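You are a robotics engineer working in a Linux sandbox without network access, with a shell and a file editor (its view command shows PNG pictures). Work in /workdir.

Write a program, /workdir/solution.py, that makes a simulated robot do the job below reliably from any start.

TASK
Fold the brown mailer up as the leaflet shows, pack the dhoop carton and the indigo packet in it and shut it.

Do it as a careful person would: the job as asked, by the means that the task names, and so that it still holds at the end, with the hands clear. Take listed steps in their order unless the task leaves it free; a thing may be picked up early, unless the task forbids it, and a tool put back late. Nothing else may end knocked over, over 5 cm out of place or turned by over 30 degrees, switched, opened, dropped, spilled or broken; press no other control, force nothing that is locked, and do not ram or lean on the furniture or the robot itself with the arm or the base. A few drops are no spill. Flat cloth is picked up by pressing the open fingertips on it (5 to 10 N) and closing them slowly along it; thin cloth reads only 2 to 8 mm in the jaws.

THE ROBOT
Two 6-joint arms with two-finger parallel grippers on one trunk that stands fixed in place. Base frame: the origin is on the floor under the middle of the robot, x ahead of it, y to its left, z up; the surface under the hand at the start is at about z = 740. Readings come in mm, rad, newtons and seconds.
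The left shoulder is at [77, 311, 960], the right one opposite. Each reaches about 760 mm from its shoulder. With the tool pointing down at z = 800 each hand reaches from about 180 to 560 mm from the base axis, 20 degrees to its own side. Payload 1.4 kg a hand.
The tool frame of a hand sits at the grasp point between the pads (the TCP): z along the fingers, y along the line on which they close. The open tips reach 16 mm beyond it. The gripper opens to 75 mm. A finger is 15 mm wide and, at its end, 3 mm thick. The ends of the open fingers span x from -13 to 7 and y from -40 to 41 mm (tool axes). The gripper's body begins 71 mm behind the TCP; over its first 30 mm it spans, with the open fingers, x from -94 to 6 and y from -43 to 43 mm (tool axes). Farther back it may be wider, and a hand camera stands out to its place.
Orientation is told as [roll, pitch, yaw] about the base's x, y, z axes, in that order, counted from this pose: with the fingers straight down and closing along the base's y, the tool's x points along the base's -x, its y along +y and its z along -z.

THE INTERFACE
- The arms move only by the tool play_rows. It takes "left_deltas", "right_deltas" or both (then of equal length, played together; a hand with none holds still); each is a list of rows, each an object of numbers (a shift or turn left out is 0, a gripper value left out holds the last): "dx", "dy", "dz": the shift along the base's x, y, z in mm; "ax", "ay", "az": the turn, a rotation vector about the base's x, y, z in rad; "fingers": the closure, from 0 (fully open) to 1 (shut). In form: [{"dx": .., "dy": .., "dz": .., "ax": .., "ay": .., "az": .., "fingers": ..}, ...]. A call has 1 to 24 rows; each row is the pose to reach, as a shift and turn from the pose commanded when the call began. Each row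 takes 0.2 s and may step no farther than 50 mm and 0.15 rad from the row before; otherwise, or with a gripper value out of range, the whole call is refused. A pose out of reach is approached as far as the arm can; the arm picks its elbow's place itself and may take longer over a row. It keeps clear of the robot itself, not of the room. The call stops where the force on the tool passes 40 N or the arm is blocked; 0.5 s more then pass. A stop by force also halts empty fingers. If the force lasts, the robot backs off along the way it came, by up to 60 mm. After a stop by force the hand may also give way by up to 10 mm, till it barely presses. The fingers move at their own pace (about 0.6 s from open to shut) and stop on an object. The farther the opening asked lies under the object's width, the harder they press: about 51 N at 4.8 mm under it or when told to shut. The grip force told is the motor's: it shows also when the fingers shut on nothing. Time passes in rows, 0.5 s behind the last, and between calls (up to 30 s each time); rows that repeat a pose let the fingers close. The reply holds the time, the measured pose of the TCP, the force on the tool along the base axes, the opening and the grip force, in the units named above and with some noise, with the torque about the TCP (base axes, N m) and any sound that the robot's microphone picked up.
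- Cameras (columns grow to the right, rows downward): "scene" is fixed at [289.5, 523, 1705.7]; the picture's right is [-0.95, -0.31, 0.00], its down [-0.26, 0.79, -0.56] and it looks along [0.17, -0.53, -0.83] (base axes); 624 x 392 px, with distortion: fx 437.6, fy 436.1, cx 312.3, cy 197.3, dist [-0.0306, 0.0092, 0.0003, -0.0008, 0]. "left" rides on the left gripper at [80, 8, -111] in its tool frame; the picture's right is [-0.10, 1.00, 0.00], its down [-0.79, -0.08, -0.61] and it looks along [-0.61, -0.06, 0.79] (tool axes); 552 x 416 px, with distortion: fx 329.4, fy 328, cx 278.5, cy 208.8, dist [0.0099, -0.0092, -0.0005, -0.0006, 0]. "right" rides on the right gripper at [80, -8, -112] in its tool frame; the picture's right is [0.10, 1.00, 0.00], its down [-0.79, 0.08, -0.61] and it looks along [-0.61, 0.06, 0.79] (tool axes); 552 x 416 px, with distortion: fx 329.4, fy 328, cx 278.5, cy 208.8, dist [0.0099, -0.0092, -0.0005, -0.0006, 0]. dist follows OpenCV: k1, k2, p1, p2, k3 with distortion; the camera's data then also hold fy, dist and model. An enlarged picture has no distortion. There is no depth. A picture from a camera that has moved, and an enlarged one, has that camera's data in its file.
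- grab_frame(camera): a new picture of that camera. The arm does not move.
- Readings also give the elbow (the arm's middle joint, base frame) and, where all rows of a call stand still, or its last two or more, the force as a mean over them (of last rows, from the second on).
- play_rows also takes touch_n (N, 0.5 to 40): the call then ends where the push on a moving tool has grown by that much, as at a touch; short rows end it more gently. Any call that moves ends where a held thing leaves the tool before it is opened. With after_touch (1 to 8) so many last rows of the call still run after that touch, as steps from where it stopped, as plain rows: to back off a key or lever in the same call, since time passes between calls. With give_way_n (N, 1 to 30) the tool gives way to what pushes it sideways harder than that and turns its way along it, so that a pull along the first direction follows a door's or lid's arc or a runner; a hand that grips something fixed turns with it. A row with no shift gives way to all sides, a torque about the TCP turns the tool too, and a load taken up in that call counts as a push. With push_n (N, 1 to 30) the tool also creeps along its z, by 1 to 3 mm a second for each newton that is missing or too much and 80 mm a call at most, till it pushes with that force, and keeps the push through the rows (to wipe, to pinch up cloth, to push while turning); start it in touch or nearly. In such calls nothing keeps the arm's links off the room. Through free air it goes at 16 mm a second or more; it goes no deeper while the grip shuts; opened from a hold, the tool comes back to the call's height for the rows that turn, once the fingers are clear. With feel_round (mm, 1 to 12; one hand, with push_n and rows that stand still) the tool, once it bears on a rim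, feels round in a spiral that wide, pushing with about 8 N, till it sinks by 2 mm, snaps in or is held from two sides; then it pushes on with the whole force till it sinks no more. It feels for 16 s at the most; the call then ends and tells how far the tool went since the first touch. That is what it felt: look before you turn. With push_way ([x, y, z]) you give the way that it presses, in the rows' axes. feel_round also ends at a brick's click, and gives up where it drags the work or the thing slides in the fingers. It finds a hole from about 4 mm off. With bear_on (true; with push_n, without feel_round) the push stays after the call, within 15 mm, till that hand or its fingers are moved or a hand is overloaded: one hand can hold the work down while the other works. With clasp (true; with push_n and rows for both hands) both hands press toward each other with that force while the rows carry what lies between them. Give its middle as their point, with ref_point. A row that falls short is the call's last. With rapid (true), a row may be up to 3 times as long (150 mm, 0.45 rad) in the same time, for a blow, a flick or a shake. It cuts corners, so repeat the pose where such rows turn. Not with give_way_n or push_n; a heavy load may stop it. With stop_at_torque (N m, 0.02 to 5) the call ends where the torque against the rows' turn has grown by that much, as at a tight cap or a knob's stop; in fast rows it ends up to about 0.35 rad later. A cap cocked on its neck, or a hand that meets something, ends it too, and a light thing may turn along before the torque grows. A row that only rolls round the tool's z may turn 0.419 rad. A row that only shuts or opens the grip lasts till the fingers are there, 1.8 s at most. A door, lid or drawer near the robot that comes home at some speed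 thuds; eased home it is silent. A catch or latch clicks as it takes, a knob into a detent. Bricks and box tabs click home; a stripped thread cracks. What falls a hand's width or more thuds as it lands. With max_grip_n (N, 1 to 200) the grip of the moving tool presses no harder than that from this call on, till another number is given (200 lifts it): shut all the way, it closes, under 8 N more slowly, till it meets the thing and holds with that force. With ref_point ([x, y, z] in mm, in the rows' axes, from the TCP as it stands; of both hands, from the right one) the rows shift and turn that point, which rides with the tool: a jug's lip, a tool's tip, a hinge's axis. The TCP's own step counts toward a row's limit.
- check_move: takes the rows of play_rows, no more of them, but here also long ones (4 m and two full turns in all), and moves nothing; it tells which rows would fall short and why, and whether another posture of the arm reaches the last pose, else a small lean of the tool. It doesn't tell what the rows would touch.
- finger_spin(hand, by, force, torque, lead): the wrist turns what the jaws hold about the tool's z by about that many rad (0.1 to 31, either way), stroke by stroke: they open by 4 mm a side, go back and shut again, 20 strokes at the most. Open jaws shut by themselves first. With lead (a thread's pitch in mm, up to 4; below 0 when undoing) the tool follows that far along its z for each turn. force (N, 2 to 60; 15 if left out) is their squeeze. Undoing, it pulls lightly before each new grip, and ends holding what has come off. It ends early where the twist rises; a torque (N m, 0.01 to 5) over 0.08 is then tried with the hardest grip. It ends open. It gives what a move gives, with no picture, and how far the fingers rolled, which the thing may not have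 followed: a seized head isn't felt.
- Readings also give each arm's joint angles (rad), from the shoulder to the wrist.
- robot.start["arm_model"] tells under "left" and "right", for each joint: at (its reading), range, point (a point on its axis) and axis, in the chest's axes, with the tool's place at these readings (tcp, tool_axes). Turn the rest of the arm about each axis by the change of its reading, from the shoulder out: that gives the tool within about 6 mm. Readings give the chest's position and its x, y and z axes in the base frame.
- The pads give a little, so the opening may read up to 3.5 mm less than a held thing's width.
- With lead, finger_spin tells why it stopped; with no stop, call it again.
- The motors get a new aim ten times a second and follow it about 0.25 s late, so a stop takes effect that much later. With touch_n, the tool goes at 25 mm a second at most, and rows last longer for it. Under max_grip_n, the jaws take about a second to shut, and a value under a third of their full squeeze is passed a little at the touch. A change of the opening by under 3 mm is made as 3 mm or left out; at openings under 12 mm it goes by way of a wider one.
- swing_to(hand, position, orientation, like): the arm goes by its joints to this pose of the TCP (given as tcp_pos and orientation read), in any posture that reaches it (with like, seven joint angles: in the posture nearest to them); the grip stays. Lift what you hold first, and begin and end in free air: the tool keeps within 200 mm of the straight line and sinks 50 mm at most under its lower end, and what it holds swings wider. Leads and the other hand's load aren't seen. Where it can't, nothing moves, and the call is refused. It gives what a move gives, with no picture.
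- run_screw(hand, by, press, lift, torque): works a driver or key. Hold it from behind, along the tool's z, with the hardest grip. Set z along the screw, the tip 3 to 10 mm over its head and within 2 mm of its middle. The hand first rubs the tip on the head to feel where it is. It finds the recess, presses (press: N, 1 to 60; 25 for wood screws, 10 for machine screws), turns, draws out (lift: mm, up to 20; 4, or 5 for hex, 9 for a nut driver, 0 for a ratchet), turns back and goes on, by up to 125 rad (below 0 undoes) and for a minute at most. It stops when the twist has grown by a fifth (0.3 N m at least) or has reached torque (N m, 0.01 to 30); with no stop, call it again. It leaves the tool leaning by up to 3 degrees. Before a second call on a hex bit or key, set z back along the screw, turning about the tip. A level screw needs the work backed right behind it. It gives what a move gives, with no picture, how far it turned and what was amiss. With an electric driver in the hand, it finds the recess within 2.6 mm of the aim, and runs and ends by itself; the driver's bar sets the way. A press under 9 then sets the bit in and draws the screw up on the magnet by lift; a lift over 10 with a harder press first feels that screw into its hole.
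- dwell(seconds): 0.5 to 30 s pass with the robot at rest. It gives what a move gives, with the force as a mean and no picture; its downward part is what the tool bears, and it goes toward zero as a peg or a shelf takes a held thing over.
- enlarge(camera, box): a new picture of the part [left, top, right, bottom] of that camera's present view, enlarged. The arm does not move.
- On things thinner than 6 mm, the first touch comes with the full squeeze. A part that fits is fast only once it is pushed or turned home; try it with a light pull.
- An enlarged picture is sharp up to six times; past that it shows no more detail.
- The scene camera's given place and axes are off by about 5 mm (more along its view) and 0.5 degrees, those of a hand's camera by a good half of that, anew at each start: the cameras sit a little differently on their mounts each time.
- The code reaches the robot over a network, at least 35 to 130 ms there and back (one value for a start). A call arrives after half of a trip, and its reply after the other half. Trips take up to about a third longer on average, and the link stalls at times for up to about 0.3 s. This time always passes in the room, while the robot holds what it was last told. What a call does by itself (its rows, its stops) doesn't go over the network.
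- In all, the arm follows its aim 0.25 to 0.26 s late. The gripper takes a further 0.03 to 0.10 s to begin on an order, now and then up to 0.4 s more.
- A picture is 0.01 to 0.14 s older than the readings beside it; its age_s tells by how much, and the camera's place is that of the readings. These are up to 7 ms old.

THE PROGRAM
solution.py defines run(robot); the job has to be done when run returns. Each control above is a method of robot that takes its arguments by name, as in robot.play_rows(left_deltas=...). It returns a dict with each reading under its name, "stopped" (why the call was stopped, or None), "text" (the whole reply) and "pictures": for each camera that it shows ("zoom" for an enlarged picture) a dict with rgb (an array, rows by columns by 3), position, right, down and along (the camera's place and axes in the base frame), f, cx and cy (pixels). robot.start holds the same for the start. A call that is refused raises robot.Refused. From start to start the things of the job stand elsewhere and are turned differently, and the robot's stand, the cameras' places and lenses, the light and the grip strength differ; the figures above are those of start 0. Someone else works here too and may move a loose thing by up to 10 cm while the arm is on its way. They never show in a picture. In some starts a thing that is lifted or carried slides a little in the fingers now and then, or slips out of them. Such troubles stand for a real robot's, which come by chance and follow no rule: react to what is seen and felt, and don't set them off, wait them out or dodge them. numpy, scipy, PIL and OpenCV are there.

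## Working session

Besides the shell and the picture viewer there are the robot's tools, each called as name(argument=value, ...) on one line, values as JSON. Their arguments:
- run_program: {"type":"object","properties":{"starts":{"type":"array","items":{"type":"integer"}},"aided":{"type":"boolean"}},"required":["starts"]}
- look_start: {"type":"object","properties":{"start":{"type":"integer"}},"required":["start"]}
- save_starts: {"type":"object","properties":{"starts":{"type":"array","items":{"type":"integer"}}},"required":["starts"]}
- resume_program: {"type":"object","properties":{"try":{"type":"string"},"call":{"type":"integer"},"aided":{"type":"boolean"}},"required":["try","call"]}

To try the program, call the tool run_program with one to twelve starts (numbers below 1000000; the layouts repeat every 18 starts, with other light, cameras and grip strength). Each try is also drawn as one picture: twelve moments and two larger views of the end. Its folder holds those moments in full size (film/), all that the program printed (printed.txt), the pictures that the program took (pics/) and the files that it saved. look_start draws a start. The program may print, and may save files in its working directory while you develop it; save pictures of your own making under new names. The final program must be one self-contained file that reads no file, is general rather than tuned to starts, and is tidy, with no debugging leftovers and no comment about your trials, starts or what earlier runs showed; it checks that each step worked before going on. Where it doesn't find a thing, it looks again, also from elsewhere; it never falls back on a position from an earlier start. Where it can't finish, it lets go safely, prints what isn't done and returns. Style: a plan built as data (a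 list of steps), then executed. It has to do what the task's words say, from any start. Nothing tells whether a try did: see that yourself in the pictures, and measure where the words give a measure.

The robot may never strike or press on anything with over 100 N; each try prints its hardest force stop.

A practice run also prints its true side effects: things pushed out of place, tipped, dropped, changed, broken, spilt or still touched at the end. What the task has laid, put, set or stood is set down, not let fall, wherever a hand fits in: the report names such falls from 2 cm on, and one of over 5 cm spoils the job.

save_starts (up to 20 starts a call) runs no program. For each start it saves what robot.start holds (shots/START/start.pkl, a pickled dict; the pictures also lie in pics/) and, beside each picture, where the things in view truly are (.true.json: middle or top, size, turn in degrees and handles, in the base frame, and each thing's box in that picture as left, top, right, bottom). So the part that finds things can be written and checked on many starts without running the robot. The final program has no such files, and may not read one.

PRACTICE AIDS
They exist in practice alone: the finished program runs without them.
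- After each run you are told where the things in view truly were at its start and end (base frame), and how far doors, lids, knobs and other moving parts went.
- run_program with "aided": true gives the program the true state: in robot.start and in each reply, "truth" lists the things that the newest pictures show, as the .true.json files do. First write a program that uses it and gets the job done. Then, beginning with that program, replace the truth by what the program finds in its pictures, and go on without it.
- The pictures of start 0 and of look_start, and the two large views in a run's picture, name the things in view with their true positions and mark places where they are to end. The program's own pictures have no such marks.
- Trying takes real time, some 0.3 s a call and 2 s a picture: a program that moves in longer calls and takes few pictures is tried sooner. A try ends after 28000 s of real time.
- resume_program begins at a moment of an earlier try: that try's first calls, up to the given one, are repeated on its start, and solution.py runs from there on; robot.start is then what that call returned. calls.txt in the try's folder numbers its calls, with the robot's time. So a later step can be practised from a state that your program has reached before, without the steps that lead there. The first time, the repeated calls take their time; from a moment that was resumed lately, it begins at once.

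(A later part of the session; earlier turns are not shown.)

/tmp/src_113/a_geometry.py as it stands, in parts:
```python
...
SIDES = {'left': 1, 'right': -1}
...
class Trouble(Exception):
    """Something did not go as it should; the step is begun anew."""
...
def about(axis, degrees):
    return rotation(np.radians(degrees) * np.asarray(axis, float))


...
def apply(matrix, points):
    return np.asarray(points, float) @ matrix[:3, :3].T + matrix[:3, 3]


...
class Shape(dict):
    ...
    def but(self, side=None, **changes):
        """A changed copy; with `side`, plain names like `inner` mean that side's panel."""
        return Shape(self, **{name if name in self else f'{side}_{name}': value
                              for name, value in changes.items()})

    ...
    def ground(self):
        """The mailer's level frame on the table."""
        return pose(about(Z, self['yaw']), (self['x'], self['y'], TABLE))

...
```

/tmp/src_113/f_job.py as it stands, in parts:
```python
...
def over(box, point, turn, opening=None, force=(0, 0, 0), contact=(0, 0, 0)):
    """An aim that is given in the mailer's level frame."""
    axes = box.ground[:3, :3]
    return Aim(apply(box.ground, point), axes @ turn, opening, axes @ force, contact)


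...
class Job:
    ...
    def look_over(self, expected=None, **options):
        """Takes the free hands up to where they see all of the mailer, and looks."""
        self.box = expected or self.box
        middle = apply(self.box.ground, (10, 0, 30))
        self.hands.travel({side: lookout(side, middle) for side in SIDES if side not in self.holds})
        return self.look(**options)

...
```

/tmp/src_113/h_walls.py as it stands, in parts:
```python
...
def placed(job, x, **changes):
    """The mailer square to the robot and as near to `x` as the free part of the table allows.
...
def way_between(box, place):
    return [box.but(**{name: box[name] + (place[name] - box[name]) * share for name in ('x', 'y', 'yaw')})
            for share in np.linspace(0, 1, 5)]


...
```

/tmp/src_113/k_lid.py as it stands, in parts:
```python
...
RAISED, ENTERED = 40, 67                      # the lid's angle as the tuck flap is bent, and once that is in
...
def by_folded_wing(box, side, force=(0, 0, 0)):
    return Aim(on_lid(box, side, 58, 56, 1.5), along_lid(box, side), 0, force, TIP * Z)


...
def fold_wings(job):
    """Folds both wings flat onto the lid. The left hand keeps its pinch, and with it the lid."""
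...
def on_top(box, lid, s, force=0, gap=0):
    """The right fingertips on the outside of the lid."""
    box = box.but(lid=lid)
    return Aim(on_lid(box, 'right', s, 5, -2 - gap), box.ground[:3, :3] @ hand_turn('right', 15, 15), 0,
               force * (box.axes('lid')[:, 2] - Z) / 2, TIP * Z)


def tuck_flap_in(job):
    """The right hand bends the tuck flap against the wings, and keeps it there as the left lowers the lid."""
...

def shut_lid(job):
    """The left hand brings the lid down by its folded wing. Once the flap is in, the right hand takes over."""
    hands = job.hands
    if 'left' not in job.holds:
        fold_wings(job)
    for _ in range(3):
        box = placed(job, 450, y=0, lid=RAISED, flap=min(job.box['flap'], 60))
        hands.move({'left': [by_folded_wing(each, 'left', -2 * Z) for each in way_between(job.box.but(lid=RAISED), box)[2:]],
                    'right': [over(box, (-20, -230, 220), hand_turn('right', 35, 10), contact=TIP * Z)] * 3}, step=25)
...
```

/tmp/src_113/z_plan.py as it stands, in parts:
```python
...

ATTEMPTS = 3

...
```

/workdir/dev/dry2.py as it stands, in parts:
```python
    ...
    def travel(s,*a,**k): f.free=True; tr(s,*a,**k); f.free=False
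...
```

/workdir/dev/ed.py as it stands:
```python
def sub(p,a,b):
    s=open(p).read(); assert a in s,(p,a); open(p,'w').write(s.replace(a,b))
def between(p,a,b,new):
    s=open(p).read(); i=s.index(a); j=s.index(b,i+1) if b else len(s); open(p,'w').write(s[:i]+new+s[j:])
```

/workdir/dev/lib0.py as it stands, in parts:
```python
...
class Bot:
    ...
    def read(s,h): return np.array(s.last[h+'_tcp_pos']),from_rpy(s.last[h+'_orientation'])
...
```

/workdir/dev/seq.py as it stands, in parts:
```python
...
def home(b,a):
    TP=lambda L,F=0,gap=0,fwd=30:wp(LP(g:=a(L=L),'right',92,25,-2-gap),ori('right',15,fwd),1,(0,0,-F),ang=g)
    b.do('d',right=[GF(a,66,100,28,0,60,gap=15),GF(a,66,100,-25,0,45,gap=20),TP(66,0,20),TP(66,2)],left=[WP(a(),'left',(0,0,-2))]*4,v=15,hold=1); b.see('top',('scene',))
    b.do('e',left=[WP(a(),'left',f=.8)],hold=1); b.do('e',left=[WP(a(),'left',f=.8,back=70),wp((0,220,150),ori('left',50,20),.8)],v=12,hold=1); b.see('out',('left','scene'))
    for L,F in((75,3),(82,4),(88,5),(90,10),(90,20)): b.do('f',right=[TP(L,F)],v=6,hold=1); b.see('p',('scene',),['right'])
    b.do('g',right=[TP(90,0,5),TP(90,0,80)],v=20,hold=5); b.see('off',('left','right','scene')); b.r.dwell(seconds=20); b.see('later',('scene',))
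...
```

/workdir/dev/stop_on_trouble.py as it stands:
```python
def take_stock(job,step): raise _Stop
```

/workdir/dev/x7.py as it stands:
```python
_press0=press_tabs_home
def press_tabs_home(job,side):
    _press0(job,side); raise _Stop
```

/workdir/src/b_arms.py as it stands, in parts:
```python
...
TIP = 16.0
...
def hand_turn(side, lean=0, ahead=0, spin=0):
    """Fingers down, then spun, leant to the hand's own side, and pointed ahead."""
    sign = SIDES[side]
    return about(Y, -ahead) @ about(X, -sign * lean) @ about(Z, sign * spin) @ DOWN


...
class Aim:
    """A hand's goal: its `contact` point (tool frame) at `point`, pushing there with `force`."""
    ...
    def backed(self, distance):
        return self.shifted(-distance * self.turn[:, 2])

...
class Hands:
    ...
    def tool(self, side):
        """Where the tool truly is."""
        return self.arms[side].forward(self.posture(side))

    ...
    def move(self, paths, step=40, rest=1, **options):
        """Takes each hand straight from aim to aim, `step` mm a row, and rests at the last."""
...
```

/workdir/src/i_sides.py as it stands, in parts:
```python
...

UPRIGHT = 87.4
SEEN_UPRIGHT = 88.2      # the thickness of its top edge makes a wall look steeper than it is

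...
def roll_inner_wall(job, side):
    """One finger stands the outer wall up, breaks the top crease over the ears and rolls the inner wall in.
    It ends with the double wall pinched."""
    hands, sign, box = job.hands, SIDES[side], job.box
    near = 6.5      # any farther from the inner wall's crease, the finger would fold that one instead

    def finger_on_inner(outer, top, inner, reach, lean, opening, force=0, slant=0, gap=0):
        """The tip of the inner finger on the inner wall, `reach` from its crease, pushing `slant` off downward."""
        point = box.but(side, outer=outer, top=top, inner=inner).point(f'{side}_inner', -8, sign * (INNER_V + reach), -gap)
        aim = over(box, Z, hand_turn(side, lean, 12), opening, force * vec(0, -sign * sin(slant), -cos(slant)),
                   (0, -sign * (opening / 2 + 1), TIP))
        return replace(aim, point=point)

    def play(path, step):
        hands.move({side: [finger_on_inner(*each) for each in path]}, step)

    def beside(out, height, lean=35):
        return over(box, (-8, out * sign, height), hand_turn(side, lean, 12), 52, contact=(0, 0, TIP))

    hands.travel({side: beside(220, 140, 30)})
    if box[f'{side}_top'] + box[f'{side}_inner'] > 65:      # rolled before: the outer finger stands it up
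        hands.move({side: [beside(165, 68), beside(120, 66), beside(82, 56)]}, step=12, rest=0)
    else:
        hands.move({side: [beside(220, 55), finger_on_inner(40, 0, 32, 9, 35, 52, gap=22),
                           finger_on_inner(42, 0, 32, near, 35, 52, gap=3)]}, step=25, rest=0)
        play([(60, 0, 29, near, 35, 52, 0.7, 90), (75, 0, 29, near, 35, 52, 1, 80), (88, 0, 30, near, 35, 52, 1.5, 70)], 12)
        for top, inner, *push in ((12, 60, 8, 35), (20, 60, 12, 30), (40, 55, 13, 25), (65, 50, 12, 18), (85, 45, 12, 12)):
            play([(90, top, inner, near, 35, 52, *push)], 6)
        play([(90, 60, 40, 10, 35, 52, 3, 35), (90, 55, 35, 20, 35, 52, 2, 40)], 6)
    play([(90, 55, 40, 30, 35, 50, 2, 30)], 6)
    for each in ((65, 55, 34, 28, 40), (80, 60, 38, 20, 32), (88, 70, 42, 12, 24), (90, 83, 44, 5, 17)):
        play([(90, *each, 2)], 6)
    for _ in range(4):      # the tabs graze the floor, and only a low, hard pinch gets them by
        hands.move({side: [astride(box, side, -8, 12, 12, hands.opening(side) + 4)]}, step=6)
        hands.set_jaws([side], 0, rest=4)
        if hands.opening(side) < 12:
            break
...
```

```bash
cd /workdir && python3 - <<'E'
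import sys; sys.path.insert(0,'dev')
from ed import *
sub('src/i_sides.py','''    near = 6.5      # any farther from the inner wall's crease, the finger would fold that one instead
''','')
sub('src/i_sides.py','''    def beside(out, height, lean=35):''','''    def break_top_crease(reach):
        """Too near the inner wall's crease the finger has no lever; too far, it folds that crease instead."""
        play([(88, 0, 30, reach, 35, 52, 1.5, 70)], 12)
        height = hands.tool(side)[2, 3]
        for top, inner, *push in ((12, 60, 8, 35), (20, 60, 12, 30), (40, 55, 13, 25), (65, 50, 12, 18), (85, 45, 12, 12)):
            play([(90, top, inner, reach, 35, 52, *push)], 6)
        return hands.tool(side)[2, 3] < height - 7

    def beside(out, height, lean=35):''')
between('src/i_sides.py','''        hands.move({side: [beside(220, 55), finger_on_inner(40''','''        play([(90, 60, 40, 10''','''        hands.move({side: [beside(220, 55), finger_on_inner(40, 0, 32, 10, 35, 52, gap=22),
                           finger_on_inner(42, 0, 32, NEAR, 35, 52, gap=3)]}, step=25, rest=0)
        play([(60, 0, 29, NEAR, 35, 52, 0.7, 90), (75, 0, 29, NEAR, 35, 52, 1, 80)], 12)
        if not any(map(break_top_crease, (NEAR, NEAR + 4, NEAR + 8))):
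            raise Trouble('the top of the side wall does not bend')
''')
sub('src/i_sides.py','UPRIGHT = 87.4\n','NEAR = 11.5\nUPRIGHT = 87.4\n')
E
sed -n '/^def roll_inner_wall/,/^def press_tabs/p' src/i_sides.py | sed -n 18,42p;  ./b "runs/113_start119:fold the left side wall@203" spy=2 moves=1 +dev/x7.py +dev/stop_on_trouble.py
```

```text
        play([(88, 0, 30, reach, 35, 52, 1.5, 70)], 12)
        height = hands.tool(side)[2, 3]
        for top, inner, *push in ((12, 60, 8, 35), (20, 60, 12, 30), (40, 55, 13, 25), (65, 50, 12, 18), (85, 45, 12, 12)):
            play([(90, top, inner, reach, 35, 52, *push)], 6)
        return hands.tool(side)[2, 3] < height - 7

    def beside(out, height, lean=35):
        return over(box, (-8, out * sign, height), hand_turn(side, lean, 12), 52, contact=(0, 0, TIP))

    hands.travel({side: beside(220, 140, 30)})
    if box[f'{side}_top'] + box[f'{side}_inner'] > 65:      # rolled before: the outer finger stands it up
        hands.move({side: [beside(165, 68), beside(120, 66), beside(82, 56)]}, step=12, rest=0)
    else:
        hands.move({side: [beside(220, 55), finger_on_inner(40, 0, 32, 10, 35, 52, gap=22),
                           finger_on_inner(42, 0, 32, NEAR, 35, 52, gap=3)]}, step=25, rest=0)
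        play([(60, 0, 29, NEAR, 35, 52, 0.7, 90), (75, 0, 29, NEAR, 35, 52, 1, 80)], 12)
        if not any(map(break_top_crease, (NEAR, NEAR + 4, NEAR + 8))):
            raise Trouble('the top of the side wall does not bend')
        play([(90, 60, 40, 10, 35, 52, 3, 35), (90, 55, 35, 20, 35, 52, 2, 40)], 6)
    play([(90, 55, 40, 30, 35, 50, 2, 30)], 6)
    for each in ((65, 55, 34, 28, 40), (80, 60, 38, 20, 32), (88, 70, 42, 12, 24), (90, 83, 44, 5, 17)):
        play([(90, *each, 2)], 6)
    for _ in range(4):      # the tabs graze the floor, and only a low, hard pinch gets them by
        hands.move({side: [astride(box, side, -8, 12, 12, hands.opening(side) + 4)]}, step=6)
        hands.set_jaws([side], 0, rest=4)
resume runs/113_start119 203 fold the left side wall
```

```bash
cd /workdir && ./b "runs/113_start122:fold the left side wall@207" spy=2 moves=1 +dev/x7.py +dev/stop_on_trouble.py
```

```text
resume runs/113_start122 207 fold the left side wall
```

resume_program(try="runs/113_start122", call=207, aided=true)

```text
start 122: the program ran to its end; ended at 502 s after 56 calls; force stops 0; side effects: order box is still touched; order box right front ear is still touched; order box right back ear is still touched; order box right side is still touched; order box left side is still touched; order box left inner is still touched; picture: runs/116_start122/film.png
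truly, at the start (base frame, mm): brown mailer middle [315.0, 0.0, 741.0], turned -69.0 degrees; dhoop carton middle [534.0, 259.0, 749.0], turned -6.0 degrees; brown mailer inside top [319.0, 1.0, 743.0], turned -69.0 degrees; indigo packet middle [491.0, -297.0, 751.0], turned -77.0 degrees; brown mailer left outer wall middle [270.0, 118.0, 741.0], turned to -0.0 degrees (shut 90.0, open 0.0); brown mailer left back ear middle [356.0, 139.0, 741.0], turned to 0.0 degrees (shut 90.0, open 0.0); brown mailer left wall top middle [257.0, 151.0, 741.0], turned to 0.0 degrees (shut 90.0, open 0.0); brown mailer back wall middle [399.0, 32.0, 741.0], turned to -0.0 degrees (shut 90.0, open 0.0); brown mailer left inner wall middle [245.0, 184.0, 741.0], turned to 0.0 degrees (shut 90.0, open 0.0); brown mailer left front ear middle [192.0, 76.0, 741.0], turned to -0.0 degrees (shut 90.0, open 0.0); brown mailer right front ear middle [275.0, -139.0, 741.0], turned to -0.0 degrees (shut 90.0, open 0.0); brown mailer right outer wall middle [360.0, -118.0, 741.0], turned to -0.0 degrees (shut 90.0, open 0.0); brown mailer left lid wing middle [442.0, 162.0, 741.0], turned to 0.0 degrees (shut 90.0, open 0.0); brown mailer right wall top middle [373.0, -151.0, 741.0], turned to 0.0 degrees (shut 90.0, open 0.0); brown mailer front wall middle [232.0, -32.0, 741.0], turned to 0.0 degrees (shut 90.0, open 0.0); brown mailer lid middle [480.0, 63.0, 741.0], turned to -0.0 degrees (shut 90.0, open 0.0)
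truly, at the end (base frame, mm): brown mailer middle [389.0, 6.0, 743.0], turned -88.0 degrees; dhoop carton middle [537.0, 329.0, 749.0], turned -5.0 degrees; brown mailer inside top [393.0, 6.0, 744.0], turned -88.0 degrees; indigo packet middle [491.0, -297.0, 751.0], turned -77.0 degrees; brown mailer left back ear middle [419.0, 97.0, 777.0], turned to 89.5 degrees (shut 90.0, open 0.0); brown mailer left outer wall middle [386.0, 99.0, 777.0], turned to 89.6 degrees (shut 90.0, open 0.0); brown mailer left inner wall middle [386.0, 92.0, 777.0], turned to 89.7 degrees (shut 90.0, open 0.0); brown mailer right front ear middle [359.0, -88.0, 775.0], turned to 85.8 degrees (shut 90.0, open 0.0); brown mailer right outer wall middle [394.0, -120.0, 741.0], turned to 0.8 degrees (shut 90.0, open 0.0); brown mailer right back ear middle [426.0, -85.0, 774.0], turned to 86.1 degrees (shut 90.0, open 0.0); brown mailer left wall top middle [386.0, 95.0, 809.0], turned to 90.7 degrees (shut 90.0, open 0.0); brown mailer left front ear middle [351.0, 94.0, 777.0], turned to 89.5 degrees (shut 90.0, open 0.0); brown mailer right wall top middle [396.0, -156.0, 742.0], turned to 1.9 degrees (shut 90.0, open 0.0); brown mailer right inner wall middle [397.0, -185.0, 760.0], turned to 33.3 degrees (shut 90.0, open 0.0); brown mailer back wall middle [448.0, 8.0, 775.0], turned to 86.4 degrees (shut 90.0, open 0.0); brown mailer front wall middle [330.0, 3.0, 775.0], turned to 84.8 degrees (shut 90.0, open 0.0)
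truly, parts that move: brown mailer left outer wall turns from 90 (shut) to 0 (open) degrees: -0 at the start, -4.2 to 90.5 on the way, 89.6 at the end; brown mailer left back ear turns from 90 (shut) to 0 (open) degrees: 0 at the start, -14.9 to 144.7 on the way, 89.5 at the end; brown mailer left wall top turns from 90 (shut) to 0 (open) degrees: 0 at the start, -1.1 to 93.3 on the way, 90.7 at the end; brown mailer back wall turns from 90 (shut) to 0 (open) degrees: -0 at the start, -0 to 143.3 on the way, 86.4 at the end; brown mailer left inner wall turns from 90 (shut) to 0 (open) degrees: 0 at the start, 0 to 111.9 on the way, 89.7 at the end; brown mailer left front ear turns from 90 (shut) to 0 (open) degrees: -0 at the start, -6 to 145.1 on the way, 89.5 at the end; brown mailer right front ear turns from 90 (shut) to 0 (open) degrees: -0 at the start, -6 to 145.1 on the way, 85.8 at the end; brown mailer right outer wall turns from 90 (shut) to 0 (open) degrees: -0 at the start, -3.5 to 2.5 on the way, 0.8 at the end
```

```bash
cd /workdir && cat > rl <<'E'
#!/bin/bash
d=$(ls -d /workdir/runs/*|tail -1); sed -n '/live after/,$p' $d/log.txt | sed -E 's/^ *mv ([0-9]+) [a-z_\/]* /\nmv \1 /; s/ r?l?[fb]e=[^ ]*//g; s/ L=[^ ]*//; s/ e \[[^]]*\]//; s/spy [-0-9,]* y[-0-9.]* p-?0 r-?0//' | tr -d '\n' | sed 's/mv /\n/g; s/  */ /g' | cut -c1-${1:-150}; echo
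E
chmod +x rl; ./rl
```

```text
-- live after call 207 spy 389,5,-0 y2.2 p0 r-0 F=85 B=86 li=32 rt=2 ri=33
209 l [-6, 219, 140] F [1, 0, 0] w51.4 g0 spy 389,5,0 y2.1 p0 r0 F=85 B=86 lo=45 li=32 rt=2 ri=33
211 l [-7, 176, 42] F [1, 0, -1] w51.4 g0 spy 389,5,0 y2.1 p0 r0 F=85 B=86 lo=75 li=32 rt=2 ri=33
213 l [-8, 132, 65] F [0, 1, -3] w51.4 g0 spy 389,5,-0 y2.1 p0 r0 F=85 lo=87 li=32 rt=2 ri=33
215 l [-7, 114, 67] F [0, 1, 0] w51.4 g0 spy 389,5,-0 y2.1 p0 r0 F=85 lo=90 lt=15 li=56 rt=2 ri=33
217 l [-7, 103, 62] F [-1, 6, 6] w51.4 g0 spy 389,5,-0 y2.1 p0 r0 F=85 lo=90 lt=36 li=60 rt=2 ri=33
219 l [-7, 100, 57] F [0, 3, 7] w51.7 g1 spy 389,5,-0 y2.1 p0 r-0 F=85 B=86 lo=90 lt=69 li=58 rt=2 ri=33
221 l [-8, 98, 47] F [0, 0, 5] w51.9 g1 spy 389,5,-0 y2.1 p0 r-0 F=85 B=86 lo=88 lt=86 li=59 rt=2 ri=33
223 l [-8, 99, 39] F [2, -1, 4] w51.9 g2 spy 389,5,-0 y2.1 p0 r-0 F=85 B=86 lo=89 lt=93 li=54 rt=2 ri=33
225 l [-8, 99, 36] F [2, -2, 5] w51.9 g2 spy 389,5,-0 y2.1 p0 r-0 F=85 B=86 lo=75 lt=68 li=42 rt=2 ri=33
227 l [-8, 90, 52] F [0, 0, 0] w51.4 g0 spy 389,5,0 y2.1 p0 r0 F=85 B=86 lo=78 lt=68 li=42 rt=2 ri=33
229 l [-8, 82, 52] F [-1, 1, 0] w48.7 g1 spy 389,5,-0 y2.1 p0 r-0 F=85 B=86 lo=88 lt=66 li=55 rt=2 ri=33
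231 l [-8, 78, 47] F [-1, 2, 4] w38.9 g0 spy 389,5,-0 y2.1 p0 r-0 F=85 B=86 lo=88 lt=86 li=58 rt=2 ri=33
233 l [-7, 80, 35] F [-2, 1, 2] w32.1 g0 spy 390,5,-0 y1.9 p-0 r-0 F=85 B=86 lo=89 lt=93 li=67 rt=2 ri=33
235 l [-6, 85, 27] F [3, -1, 1] w24.8 g1 spy 390,5,-0 y1.9 p-0 r-0 F=85 B=86 lo=89 lt=92 li=72 rt=2 ri=33
237 l [-7, 85, 27] F [0, 1, 4] w19.5 g20 spy 390,5,-0 y1.9 p-0 r-0 F=85 B=86 lo=89 lt=93 li=70 rt=2 ri=33
239 l [-7, 84, 20] F [-1, 0, 3] w23.7 g1 spy 390,5,-0 y1.8 p-0 r0 F=85 B=86 lo=90 lt=70 li=110 rt=2 ri=33
241 l [-7, 89, 20] F [-1, 0, 5] w8.4 g51 spy 390,5,-0 y1.8 p-0 r0 F=85 B=86 lo=90 lt=69 li=109 rt=2 ri=33
243 l [-6, 90, 21] F [0, 1, 0] w16.6 g0 spy 390,5,-0 y1.8 p-0 r0 B=86 lo=90 lt=69 li=109 rt=2 ri=33
245 l [33, 92, 21] F [0, 0, -1] w16.6 g0 spy 390,6,0 y1.7 p-0 r0 B=86 lo=90 lt=68 li=112 rt=2 ri=33
247 l [33, 90, 21] F [1, -1, 0] w8.4 g51 spy 390,6,0 y1.7 p-0 r0 B=86 lo=90 lt=68 li=112 rt=2 ri=33
249 l [33, 91, 21] F [1, 0, 0] w9.0 g9 spy 390,6,-0 y1.7 p-0 r-0 B=86 lo=90 lt=70 li=110 rt=2 ri=33
251 l [32, 90, 19] F [0, 2, 8] w9.0 g9 >> 252 press/play_once heard: click, click spy 390,6,-0 y1.7 p-0 r0 F=85 B=86 lo=90 lt=81 li=99 rt=2 ri=33
253 l [31, 89, 16] F [-2, 4, 13] w9.4 g6 spy 390,6,-0 y1.7 p-0 r-0 F=85 B=86 lo=90 lt=84 li=96 rt=2 ri=33
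255 l [30, 88, 15] F [0, 6, 17] w9.4 g7 spy 390,6,-0 y1.7 p-0 r-0 F=85 B=86 lo=90 lt=90 li=90 rt=2 ri=33
257 l [30, 88, 14] F [-1, 9, 21] w9.7 g7 spy 390,6,-0 y1.7 p-0 r-0 F=85 B=86 lo=90 lt=90 li=90 rt=2 ri=33
259 l [29, 87, 13] F [0, 11, 24] w9.9 g8 spy 390,5,-0 y1.7 p-0 r-0 F=85 B=86 lo=90 lt=90 li=90 rt=2 ri=33
261 l [29, 87, 12] F [1, 11, 27] w10.5 g7 spy 389,6,1 y2.3 p-0 r1 F=85 B=86 lo=90 lt=91 li=90 rt=2 ri=33
263 l [32, 92, 19] F [1, -2, -4] w9.4 g2stoppedend real 142
```

```bash
cd /workdir && python3 - <<'E'
import sys; sys.path.insert(0,'dev')
from ed import *
sub('src/i_sides.py','NEAR = 11.5\n','')
sub('src/i_sides.py','''    hands, sign, box = job.hands, SIDES[side], job.box

    def finger_on_inner''','''    hands, sign, box, near = job.hands, SIDES[side], job.box, 6

    def finger_on_inner''')
s=open('src/i_sides.py').read().replace('NEAR','near').replace('finger_on_inner(40, 0, 32, 10,','finger_on_inner(40, 0, 32, near + 2,'); open('src/i_sides.py','w').write(s)
E
./b "runs/113_start111:fold the left side wall@187" spy=2 moves=1 +dev/x7.py +dev/stop_on_trouble.py; sed -i 's/job.box, 6$/job.box, 9/' src/i_sides.py; grep -n "near = " src/i_sides.py
```

```text
resume runs/113_start111 187 fold the left side wall
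99:    hands, sign, box, near = job.hands, SIDES[side], job.box, 9
```

resume_program(try="runs/113_start111", call=187, aided=true)

```text
start 111: the program ran to its end; ended at 477 s after 66 calls; force stops 0; side effects: order box is still touched; order box right front ear is still touched; order box right back ear is still touched; order box right side is still touched; order box left side is still touched; order box left inner is still touched; picture: runs/117_start111/film.png
truly, at the start (base frame, mm): brown mailer middle [452.0, 93.0, 741.0], turned -66.0 degrees; dhoop carton middle [499.0, 363.0, 749.0], turned -39.0 degrees; brown mailer inside top [455.0, 94.0, 743.0], turned -66.0 degrees; indigo packet middle [536.0, -344.0, 751.0], turned -102.0 degrees; brown mailer left inner wall middle [371.0, 273.0, 741.0], turned to 0.0 degrees (shut 90.0, open 0.0); brown mailer left wall top middle [386.0, 241.0, 741.0], turned to 0.0 degrees (shut 90.0, open 0.0); brown mailer left outer wall middle [400.0, 208.0, 741.0], turned to -0.0 degrees (shut 90.0, open 0.0); brown mailer left front ear middle [325.0, 162.0, 741.0], turned to -0.0 degrees (shut 90.0, open 0.0); brown mailer left back ear middle [485.0, 234.0, 741.0], turned to 0.0 degrees (shut 90.0, open 0.0)
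truly, at the end (base frame, mm): brown mailer middle [395.0, 3.0, 742.0], turned -88.0 degrees; dhoop carton middle [499.0, 363.0, 749.0], turned -39.0 degrees; brown mailer inside top [399.0, 3.0, 744.0], turned -88.0 degrees; indigo packet middle [536.0, -344.0, 751.0], turned -102.0 degrees; brown mailer left back ear middle [425.0, 93.0, 775.0], turned to 89.5 degrees (shut 90.0, open 0.0); brown mailer left outer wall middle [392.0, 96.0, 775.0], turned to 89.8 degrees (shut 90.0, open 0.0); brown mailer left inner wall middle [393.0, 89.0, 776.0], turned to 89.7 degrees (shut 90.0, open 0.0); brown mailer right front ear middle [364.0, -90.0, 775.0], turned to 86.2 degrees (shut 90.0, open 0.0); brown mailer right back ear middle [431.0, -88.0, 774.0], turned to 86.8 degrees (shut 90.0, open 0.0); brown mailer right outer wall middle [399.0, -123.0, 741.0], turned to 0.3 degrees (shut 90.0, open 0.0); brown mailer left wall top middle [393.0, 92.0, 808.0], turned to 90.7 degrees (shut 90.0, open 0.0); brown mailer left front ear middle [359.0, 91.0, 776.0], turned to 89.5 degrees (shut 90.0, open 0.0); brown mailer right wall top middle [400.0, -159.0, 742.0], turned to 1.8 degrees (shut 90.0, open 0.0); brown mailer back wall middle [453.0, 4.0, 775.0], turned to 87.9 degrees (shut 90.0, open 0.0); brown mailer right inner wall middle [401.0, -189.0, 760.0], turned to 33.5 degrees (shut 90.0, open 0.0); brown mailer front wall middle [336.0, 1.0, 774.0], turned to 85.5 degrees (shut 90.0, open 0.0)
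truly, parts that move: brown mailer left inner wall turns from 90 (shut) to 0 (open) degrees: 0 at the start, 0 to 107.9 on the way, 89.7 at the end; brown mailer left wall top turns from 90 (shut) to 0 (open) degrees: 0 at the start, 0 to 90.7 on the way, 90.7 at the end; brown mailer left outer wall turns from 90 (shut) to 0 (open) degrees: -0 at the start, -0 to 90.7 on the way, 89.8 at the end; brown mailer left front ear turns from 90 (shut) to 0 (open) degrees: -0 at the start, -0 to 95.9 on the way, 89.5 at the end; brown mailer left back ear turns from 90 (shut) to 0 (open) degrees: 0 at the start, 0 to 101 on the way, 89.5 at the end; brown mailer right front ear turns from 90 (shut) to 0 (open) degrees: 85.9 at the start, 85.9 to 86.2 on the way, 86.2 at the end; brown mailer right back ear turns from 90 (shut) to 0 (open) degrees: 86.5 at the start, 86.5 to 86.8 on the way, 86.8 at the end; brown mailer right outer wall turns from 90 (shut) to 0 (open) degrees: 0.2 at the start, 0 to 0.3 on the way, 0.3 at the end
```

```bash
cd /workdir && ./rl | sed 's/ rt=.*//'
```

```text
-- live after call 187 spy 395,3,0 y1.7 p-0 r0 F=86 B=88 li=35
189 l [-9, 218, 139] F [0, 0, 1] w51.6 g0 spy 395,3,0 y1.7 p0 r0 F=86 B=88 lo=44 li=35
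191 l [-6, 175, 39] F [0, 1, -1] w51.6 g0 spy 395,3,0 y1.7 p0 r0 F=86 B=88 lo=77 li=35
193 l [-7, 134, 58] F [0, 1, 0] w51.6 g0 spy 395,3,0 y1.7 p0 r0 F=86 B=88 lo=90 li=35
195 l [-8, 116, 62] F [0, 1, -2] w51.6 g0 spy 395,3,-0 y1.7 p0 r0 F=86 B=88 lo=90 lt=5 li=35
197 l [-8, 115, 59] F [0, 8, 6] w51.3 g0 spy 395,3,-0 y1.7 p0 r-0 F=86 B=88 lo=90 lt=6 li=35
199 l [-8, 115, 58] F [0, 8, 11] w51.6 g0 spy 395,3,-0 y1.7 p0 r-0 F=86 B=88 lo=91 lt=7 li=35
201 l [-8, 115, 57] F [-1, 9, 14] w51.6 g0 spy 395,3,-0 y1.7 p0 r-0 F=86 B=88 lo=91 lt=7 li=35
203 l [-8, 115, 56] F [-3, 9, 18] w51.6 g1 spy 395,3,-0 y1.7 p0 r-0 F=86 B=88 lo=91 lt=8 li=35
205 l [-8, 115, 55] F [-4, 10, 21] w51.9 g1 spy 395,3,0 y1.7 p0 r0 F=86 B=88 lo=90 lt=2 li=35
207 l [-8, 115, 63] F [0, 1, -2] w51.6 g0 spy 395,3,-0 y1.8 p0 r-0 F=86 B=88 lo=90 lt=12 li=44
209 l [-8, 111, 61] F [-1, 7, 8] w51.6 g0 spy 395,3,-0 y1.7 p0 r-0 F=86 B=88 lo=90 lt=16 li=48
211 l [-9, 111, 60] F [0, 8, 12] w51.6 g0 spy 395,3,-0 y1.8 p0 r-0 F=86 B=88 lo=90 lt=58 li=45
213 l [-9, 106, 56] F [0, 6, 12] w51.6 g0 spy 395,3,-0 y1.8 p0 r-0 F=86 B=88 lo=84 lt=64 li=66
215 l [-9, 101, 47] F [1, 1, 8] w51.9 g1 spy 395,3,-0 y1.8 p0 r-0 F=86 B=88 lo=87 lt=68 li=79
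217 l [-9, 100, 39] F [1, -2, 7] w51.9 g3 spy 395,3,0 y1.7 p0 r0 F=86 B=88 lo=73 lt=54 li=58
219 l [-7, 88, 55] F [-1, 1, 0] w51.6 g0 spy 395,3,0 y1.7 p0 r0 F=86 B=88 lo=80 lt=53 li=58
221 l [-8, 81, 53] F [0, 2, 1] w48.7 g0 spy 395,3,-0 y1.8 p0 r-0 F=86 B=88 lo=88 lt=63 li=65
223 l [-8, 78, 44] F [-1, 1, 2] w38.9 g0 spy 395,3,-0 y1.7 p0 r-0 F=86 B=88 lo=90 lt=72 li=74
225 l [-7, 79, 35] F [-2, 2, 1] w32.2 g1 spy 395,3,-0 y1.8 p-0 r-0 F=86 B=88 lo=89 lt=79 li=82
227 l [-7, 83, 28] F [-1, 0, 2] w24.4 g1 spy 395,3,0 y1.7 p0 r0 F=86 B=88 lo=90 lt=70 li=105
229 l [-9, 90, 22] F [0, 0, 1] w17.4 g0 spy 395,3,-0 y1.7 p0 r-0 F=86 B=88 lo=89 lt=70 li=98
231 l [-8, 85, 17] F [-1, 0, 1] w21.5 g0 spy 395,3,0 y1.6 p-0 r0 F=86 B=88 lo=90 lt=72 li=108
233 l [-8, 90, 16] F [-2, 2, 2] w8.4 g56 spy 395,3,0 y1.6 p0 r0 F=86 B=88 lo=90 lt=72 li=107
235 l [-8, 89, 15] F [0, 0, 1] w17.4 g0 spy 395,3,0 y1.6 p0 r0 B=88 lo=90 lt=72 li=107
237 l [33, 90, 21] F [0, 0, 0] w17.4 g0 spy 396,3,0 y1.6 p0 r0 B=88 lo=90 lt=73 li=107
239 l [33, 90, 21] F [1, 0, -1] w8.4 g57 spy 396,3,0 y1.6 p0 r0 B=88 lo=90 lt=73 li=107
241 l [33, 90, 21] F [1, 0, 0] w9.3 g6 spy 395,2,-0 y1.6 p0 r-0 B=88 lo=90 lt=74 li=106
243 l [31, 89, 18] F [-1, 0, 10] w9.3 g7 >> 244 press/play_once heard: click, click spy 395,2,-0 y1.6 p0 r-0 B=88 lo=90 lt=80 li=100
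245 l [31, 87, 17] F [0, 4, 14] w9.3 g7 spy 395,3,-0 y1.7 p0 r-0 F=86 B=88 lo=90 lt=83 li=97
247 l [30, 86, 16] F [-1, 7, 17] w9.3 g7 spy 395,3,-0 y1.7 p0 r-0 F=86 B=88 lo=90 lt=90 li=90
249 l [29, 85, 15] F [-2, 10, 20] w9.6 g7 spy 395,2,-0 y1.6 p0 r-0 F=86 B=88 lo=90 lt=91 li=90
251 l [29, 84, 14] F [-1, 13, 24] w9.6 g9 spy 395,3,1 y1.7 p0 r0 F=86 B=88 lo=90 lt=91 li=90
253 l [33, 91, 20] F [1, -1, 0] w9.3 g7stoppedend real 160
```

```bash
cd /workdir && python3 - <<'E'
import sys; sys.path.insert(0,'dev')
from ed import *
s=open('src/k_lid.py').read()
i=s.index('def shut_lid(job):')
s=s[:i]+'''def flap_is_in(job):
    return job.box['flap'] > 85 and job.box['lid'] > ENTERED - 5


def lower_lid(job):
    """The left hand brings the lid down by its folded wing, till the tuck flap is in."""
    if 'left' not in job.holds:
        fold_wings(job)
    for _ in range(3):
        box = placed(job, 450, y=0, lid=RAISED, flap=min(job.box['flap'], 60))
        way = way_between(job.box.but(lid=RAISED), box)[2:]
        job.hands.move({'left': [by_folded_wing(each, 'left', -2 * Z) for each in way],
                        'right': [over(box, (-20, -230, 220), hand_turn('right', 35, 10), contact=TIP * Z)] * 3}, step=25)
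        job.look_over(box, sides=['right'], flap=20, lid=5)
        tuck_flap_in(job)
        if flap_is_in(job):
            return
    raise Trouble('the tuck flap does not go in')


def leave_wing(job):
    """The left hand slips off its wing, tilted so that it doesn't lift the lid."""
    hands, box = job.hands, job.box
    del job.holds['left']
    hands.move({'left': [hands.here('left')]}, step=10)
    here = hands.here('left')
    leaving = Aim(apply(here.pose, TIP * Z), about(box.ground[:3, 0], 12) @ here.turn, 22, contact=TIP * Z)
    hands.move({'left': [leaving]}, step=5, rest=2)
    hands.move({'left': [leaving.backed(70), over(box, (0, 220, 150), hand_turn('left', 50, 20), contact=TIP * Z)]}, step=12)


def shut_lid(job):
    """Once the tuck flap is in, the right hand takes the lid over and presses it home."""
    if not flap_is_in(job):
        lower_lid(job)
    hands, box, lid = job.hands, job.box, job.box['lid']
    hands.travel({'right': on_top(box, lid, 26, gap=50)}, rest=0)
    hands.move({'right': [on_top(box, lid, 26, gap=12)]}, step=15, rest=0)
    hands.move({'right': [on_top(box, lid, 26, 7)]}, step=6)
    if 'left' in job.holds:
        leave_wing(job)
    for lid, force in ((75, 11), (83, 15), (90, 20)):
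        hands.move({'right': [on_top(box, lid, 26, force)]}, step=6)
    hands.move({'right': [on_top(box, 90, 26, gap=25), on_top(box, 90, 92, gap=25)]}, step=20, rest=0)
    hands.move({'right': [on_top(box, 90, 92), on_top(box, 90, 92, 10)]}, step=6, rest=3)
    hands.move({'right': [on_top(box, 90, 92, gap=5), on_top(box, 90, 92, gap=80)]}, step=20)
    shut = box.but(lid=90, flap=90, left_wing=100, right_wing=100)
    job.look_over(shut, others=[shut.but(lid=70, flap=100), shut.but(lid=54, flap=60)])


'''
open('src/k_lid.py','w').write(s)
sub('src/z_plan.py','ATTEMPTS = 3','ATTEMPTS = 4')
E
./b && OMP_NUM_THREADS=1 timeout 500 python3 dev/dry2.py 0 2>&1 | tail -5 | cut -c1-200; rm -rf /tmp/src_118; cp -r src /tmp/src_118
```

```text
  see that the dhoop carton is out of the way: [put (180, 15, 0) [360. 330. 740.] 0]
  see that the indigo packet is out of the way: [put (0, 0, 10) [ 555. -330.  740.] 0]
  fold up the front wall: [lim lj4 3]
  pack the dhoop carton: [put (180, 15, 0) [385. -16. 743.] 0]
  pack the indigo packet: [put (0, 0, 0) [385. -16. 761.] 0]
```

run_program(starts=[123,124,127,132,133,134,135,136,137,138,140,141], aided=true)

```text
start 123: the program ran to its end; ended at 783 s after 376 calls; force stops 0; side effects: none; picture: runs/118_start123/film.png
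truly, at the start (base frame, mm): brown mailer middle [327.0, 25.0, 741.0], turned -65.0 degrees; dhoop carton middle [307.0, 367.0, 749.0], turned 95.0 degrees; brown mailer inside top [331.0, 27.0, 743.0], turned -65.0 degrees; indigo packet middle [535.0, -221.0, 751.0], turned -108.0 degrees; brown mailer left wall top middle [260.0, 173.0, 741.0], turned to 0.0 degrees (shut 90.0, open 0.0); brown mailer left outer wall middle [275.0, 140.0, 741.0], turned to -0.0 degrees (shut 90.0, open 0.0); brown mailer left inner wall middle [245.0, 205.0, 741.0], turned to 0.0 degrees (shut 90.0, open 0.0); brown mailer left back ear middle [359.0, 167.0, 741.0], turned to 0.0 degrees (shut 90.0, open 0.0); brown mailer left front ear middle [200.0, 94.0, 741.0], turned to -0.0 degrees (shut 90.0, open 0.0); brown mailer left lid wing middle [444.0, 195.0, 741.0], turned to 0.0 degrees (shut 90.0, open 0.0); brown mailer back wall middle [408.0, 63.0, 741.0], turned to -0.0 degrees (shut 90.0, open 0.0); brown mailer front wall middle [247.0, -11.0, 741.0], turned to 0.0 degrees (shut 90.0, open 0.0); brown mailer lid middle [488.0, 99.0, 741.0], turned to -0.0 degrees (shut 90.0, open 0.0); yellow t-shirt middle [445.0, -760.0, 742.0], its own corners (two of the hem, then the upper outer ends) [[240.0, -911.0, 742.0], [240.0, -609.0, 743.0], [546.0, -530.0, 743.0], [546.0, -990.0, 743.0]], the middle of its top edge [625.0, -760.0, 742.0], 100% lying open; brown mailer right back ear middle [455.0, -43.0, 741.0], turned to 0.0 degrees (shut 90.0, open 0.0); brown mailer tuck flap middle [564.0, 134.0, 741.0], turned to -0.0 degrees (shut 90.0, open 0.0)
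truly, at the end (base frame, mm): brown mailer middle [450.0, -6.0, 741.0], turned -84.0 degrees; brown mailer left wall top middle [440.0, 84.0, 807.0], turned to 88.4 degrees (shut 90.0, open 0.0); brown mailer right wall top middle [460.0, -96.0, 807.0], turned to 89.2 degrees (shut 90.0, open 0.0); brown mailer left lid wing middle [443.0, 70.0, 781.0], turned to 103.3 degrees (shut 90.0, open 0.0); brown mailer right lid wing middle [460.0, -82.0, 781.0], turned to 103.1 degrees (shut 90.0, open 0.0); brown mailer lid middle [450.0, -6.0, 804.0], turned to 91.3 degrees (shut 90.0, open 0.0); brown mailer right front ear middle [428.0, -99.0, 773.0], turned to 89.5 degrees (shut 90.0, open 0.0); brown mailer left inner wall middle [441.0, 80.0, 775.0], turned to 91.0 degrees (shut 90.0, open 0.0); brown mailer left outer wall middle [440.0, 87.0, 774.0], turned to 89.6 degrees (shut 90.0, open 0.0); brown mailer right inner wall middle [460.0, -92.0, 775.0], turned to 90.2 degrees (shut 90.0, open 0.0); brown mailer left front ear middle [409.0, 80.0, 773.0], turned to 89.5 degrees (shut 90.0, open 0.0); brown mailer right outer wall middle [460.0, -99.0, 774.0], turned to 89.6 degrees (shut 90.0, open 0.0); brown mailer front wall middle [393.0, -12.0, 774.0], turned to 89.3 degrees (shut 90.0, open 0.0); brown mailer tuck flap middle [396.0, -12.0, 773.0], turned to 88.3 degrees (shut 90.0, open 0.0); brown mailer back wall middle [506.0, 0.0, 774.0], turned to 91.1 degrees (shut 90.0, open 0.0); mailer leaflet middle [784.0, 36.0, 873.0], turned -89.0 degrees
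truly, parts that move: brown mailer left wall top turns from 90 (shut) to 0 (open) degrees: 0 at the start, -0.5 to 94.5 on the way, 88.4 at the end; brown mailer left outer wall turns from 90 (shut) to 0 (open) degrees: -0 at the start, -5 to 90.4 on the way, 89.6 at the end; brown mailer left inner wall turns from 90 (shut) to 0 (open) degrees: 0 at the start, 0 to 110.3 on the way, 91 at the end; brown mailer left back ear turns from 90 (shut) to 0 (open) degrees: 0 at the start, -14.6 to 145.1 on the way, 89.5 at the end; brown mailer left front ear turns from 90 (shut) to 0 (open) degrees: -0 at the start, -6.4 to 145 on the way, 89.5 at the end; brown mailer left lid wing turns from 90 (shut) to 0 (open) degrees: 0 at the start, -1.5 to 172 on the way, 103.3 at the end; brown mailer back wall turns from 90 (shut) to 0 (open) degrees: -0 at the start, -0 to 143.1 on the way, 91.1 at the end; brown mailer front wall turns from 90 (shut) to 0 (open) degrees: 0 at the start, -1.2 to 139.1 on the way, 89.3 at the end

start 124: the program ran to its end; ended at 830 s after 422 calls; force stops 0; side effects: none; picture: runs/118_start124/film.png
truly, at the start (base frame, mm): brown mailer middle [361.0, -9.0, 741.0], turned -59.0 degrees; dhoop carton middle [348.0, 294.0, 749.0], turned -9.0 degrees; brown mailer inside top [364.0, -7.0, 743.0], turned -59.0 degrees; indigo packet middle [407.0, -253.0, 751.0], turned -74.0 degrees; brown mailer left back ear middle [377.0, 135.0, 741.0], turned to 0.0 degrees (shut 90.0, open 0.0); brown mailer left wall top middle [277.0, 130.0, 741.0], turned to 0.0 degrees (shut 90.0, open 0.0); brown mailer left inner wall middle [259.0, 160.0, 741.0], turned to 0.0 degrees (shut 90.0, open 0.0); brown mailer left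 outer wall middle [296.0, 99.0, 741.0], turned to -0.0 degrees (shut 90.0, open 0.0); brown mailer left lid wing middle [458.0, 173.0, 741.0], turned to 0.0 degrees (shut 90.0, open 0.0); brown mailer right front ear middle [345.0, -153.0, 741.0], turned to -0.0 degrees (shut 90.0, open 0.0); brown mailer front wall middle [285.0, -55.0, 741.0], turned to 0.0 degrees (shut 90.0, open 0.0); brown mailer back wall middle [437.0, 37.0, 741.0], turned to -0.0 degrees (shut 90.0, open 0.0); brown mailer right outer wall middle [426.0, -117.0, 741.0], turned to -0.0 degrees (shut 90.0, open 0.0); brown mailer left front ear middle [227.0, 44.0, 741.0], turned to -0.0 degrees (shut 90.0, open 0.0); brown mailer right wall top middle [445.0, -148.0, 741.0], turned to 0.0 degrees (shut 90.0, open 0.0); brown mailer lid middle [512.0, 82.0, 741.0], turned to -0.0 degrees (shut 90.0, open 0.0)
truly, at the end (base frame, mm): brown mailer middle [450.0, -6.0, 741.0], turned -85.0 degrees; brown mailer left wall top middle [443.0, 84.0, 807.0], turned to 88.4 degrees (shut 90.0, open 0.0); brown mailer right wall top middle [458.0, -96.0, 807.0], turned to 89.2 degrees (shut 90.0, open 0.0); brown mailer left lid wing middle [445.0, 71.0, 781.0], turned to 103.3 degrees (shut 90.0, open 0.0); brown mailer right lid wing middle [458.0, -82.0, 781.0], turned to 103.1 degrees (shut 90.0, open 0.0); brown mailer lid middle [451.0, -6.0, 804.0], turned to 91.4 degrees (shut 90.0, open 0.0); brown mailer right front ear middle [426.0, -98.0, 773.0], turned to 89.5 degrees (shut 90.0, open 0.0); brown mailer left outer wall middle [443.0, 88.0, 774.0], turned to 89.6 degrees (shut 90.0, open 0.0); brown mailer left inner wall middle [443.0, 80.0, 775.0], turned to 91.0 degrees (shut 90.0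, open 0.0); brown mailer right inner wall middle [458.0, -92.0, 775.0], turned to 90.2 degrees (shut 90.0, open 0.0); brown mailer right outer wall middle [458.0, -99.0, 774.0], turned to 89.6 degrees (shut 90.0, open 0.0); brown mailer left front ear middle [411.0, 81.0, 773.0], turned to 89.5 degrees (shut 90.0, open 0.0); brown mailer front wall middle [394.0, -10.0, 774.0], turned to 89.3 degrees (shut 90.0, open 0.0); brown mailer tuck flap middle [397.0, -10.0, 773.0], turned to 88.2 degrees (shut 90.0, open 0.0); brown mailer back wall middle [506.0, -1.0, 774.0], turned to 91.1 degrees (shut 90.0, open 0.0); mailer leaflet middle [747.0, 16.0, 873.0], turned -91.0 degrees
truly, parts that move: brown mailer left back ear turns from 90 (shut) to 0 (open) degrees: 0 at the start, -17.8 to 144.6 on the way, 89.5 at the end; brown mailer left wall top turns from 90 (shut) to 0 (open) degrees: 0 at the start, -0.3 to 97.9 on the way, 88.4 at the end; brown mailer left inner wall turns from 90 (shut) to 0 (open) degrees: 0 at the start, 0 to 105.5 on the way, 91 at the end; brown mailer left outer wall turns from 90 (shut) to 0 (open) degrees: -0 at the start, -5 to 90.4 on the way, 89.6 at the end; brown mailer left lid wing turns from 90 (shut) to 0 (open) degrees: 0 at the start, -1.2 to 172 on the way, 103.3 at the end; brown mailer right front ear turns from 90 (shut) to 0 (open) degrees: -0 at the start, -5.8 to 145.3 on the way, 89.5 at the end; brown mailer front wall turns from 90 (shut) to 0 (open) degrees: 0 at the start, -1.3 to 138.8 on the way, 89.3 at the end; brown mailer back wall turns from 90 (shut) to 0 (open) degrees: -0 at the start, -0.2 to 144.2 on the way, 91.1 at the end

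start 127: the program ran to its end; ended at 786 s after 393 calls; force stops 0; side effects: none; picture: runs/118_start127/film.png
truly, at the start (base frame, mm): brown mailer middle [332.0, 98.0, 741.0], turned -103.0 degrees; dhoop carton middle [603.0, 239.0, 749.0], turned 90.0 degrees; brown mailer inside top [336.0, 97.0, 743.0], turned -103.0 degrees; indigo packet middle [561.0, -287.0, 751.0], turned -27.0 degrees; brown mailer left inner wall middle [377.0, 290.0, 741.0], turned to 0.0 degrees (shut 90.0, open 0.0); yellow t-shirt middle [444.0, -760.0, 742.0], its own corners (two of the hem, then the upper outer ends) [[239.0, -911.0, 742.0], [240.0, -610.0, 743.0], [546.0, -530.0, 743.0], [546.0, -991.0, 743.0]], the middle of its top edge [625.0, -760.0, 742.0], 100% lying open; brown mailer left wall top middle [369.0, 256.0, 741.0], turned to 0.0 degrees (shut 90.0, open 0.0); brown mailer left front ear middle [273.0, 231.0, 741.0], turned to -0.0 degrees (shut 90.0, open 0.0); brown mailer left outer wall middle [361.0, 221.0, 741.0], turned to -0.0 degrees (shut 90.0, open 0.0); brown mailer left back ear middle [444.0, 190.0, 741.0], turned to 0.0 degrees (shut 90.0, open 0.0)
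truly, at the end (base frame, mm): brown mailer middle [447.0, -6.0, 741.0], turned -84.0 degrees; brown mailer left wall top middle [437.0, 84.0, 807.0], turned to 88.9 degrees (shut 90.0, open 0.0); brown mailer right wall top middle [457.0, -96.0, 807.0], turned to 89.1 degrees (shut 90.0, open 0.0); brown mailer left lid wing middle [440.0, 70.0, 781.0], turned to 103.3 degrees (shut 90.0, open 0.0); brown mailer left outer wall middle [437.0, 87.0, 774.0], turned to 89.6 degrees (shut 90.0, open 0.0); brown mailer left inner wall middle [437.0, 80.0, 775.0], turned to 90.5 degrees (shut 90.0, open 0.0); brown mailer right lid wing middle [457.0, -82.0, 781.0], turned to 103.1 degrees (shut 90.0, open 0.0); brown mailer left front ear middle [405.0, 80.0, 773.0], turned to 89.5 degrees (shut 90.0, open 0.0); brown mailer lid middle [447.0, -6.0, 804.0], turned to 91.3 degrees (shut 90.0, open 0.0); brown mailer right front ear middle [426.0, -99.0, 773.0], turned to 89.5 degrees (shut 90.0, open 0.0); brown mailer right inner wall middle [457.0, -92.0, 775.0], turned to 90.3 degrees (shut 90.0, open 0.0); brown mailer right outer wall middle [458.0, -99.0, 774.0], turned to 89.6 degrees (shut 90.0, open 0.0); brown mailer front wall middle [391.0, -12.0, 774.0], turned to 89.3 degrees (shut 90.0, open 0.0); brown mailer tuck flap middle [394.0, -12.0, 773.0], turned to 88.3 degrees (shut 90.0, open 0.0); brown mailer back wall middle [503.0, 0.0, 774.0], turned to 91.1 degrees (shut 90.0, open 0.0); mailer leaflet middle [777.0, 19.0, 873.0], turned -87.0 degrees
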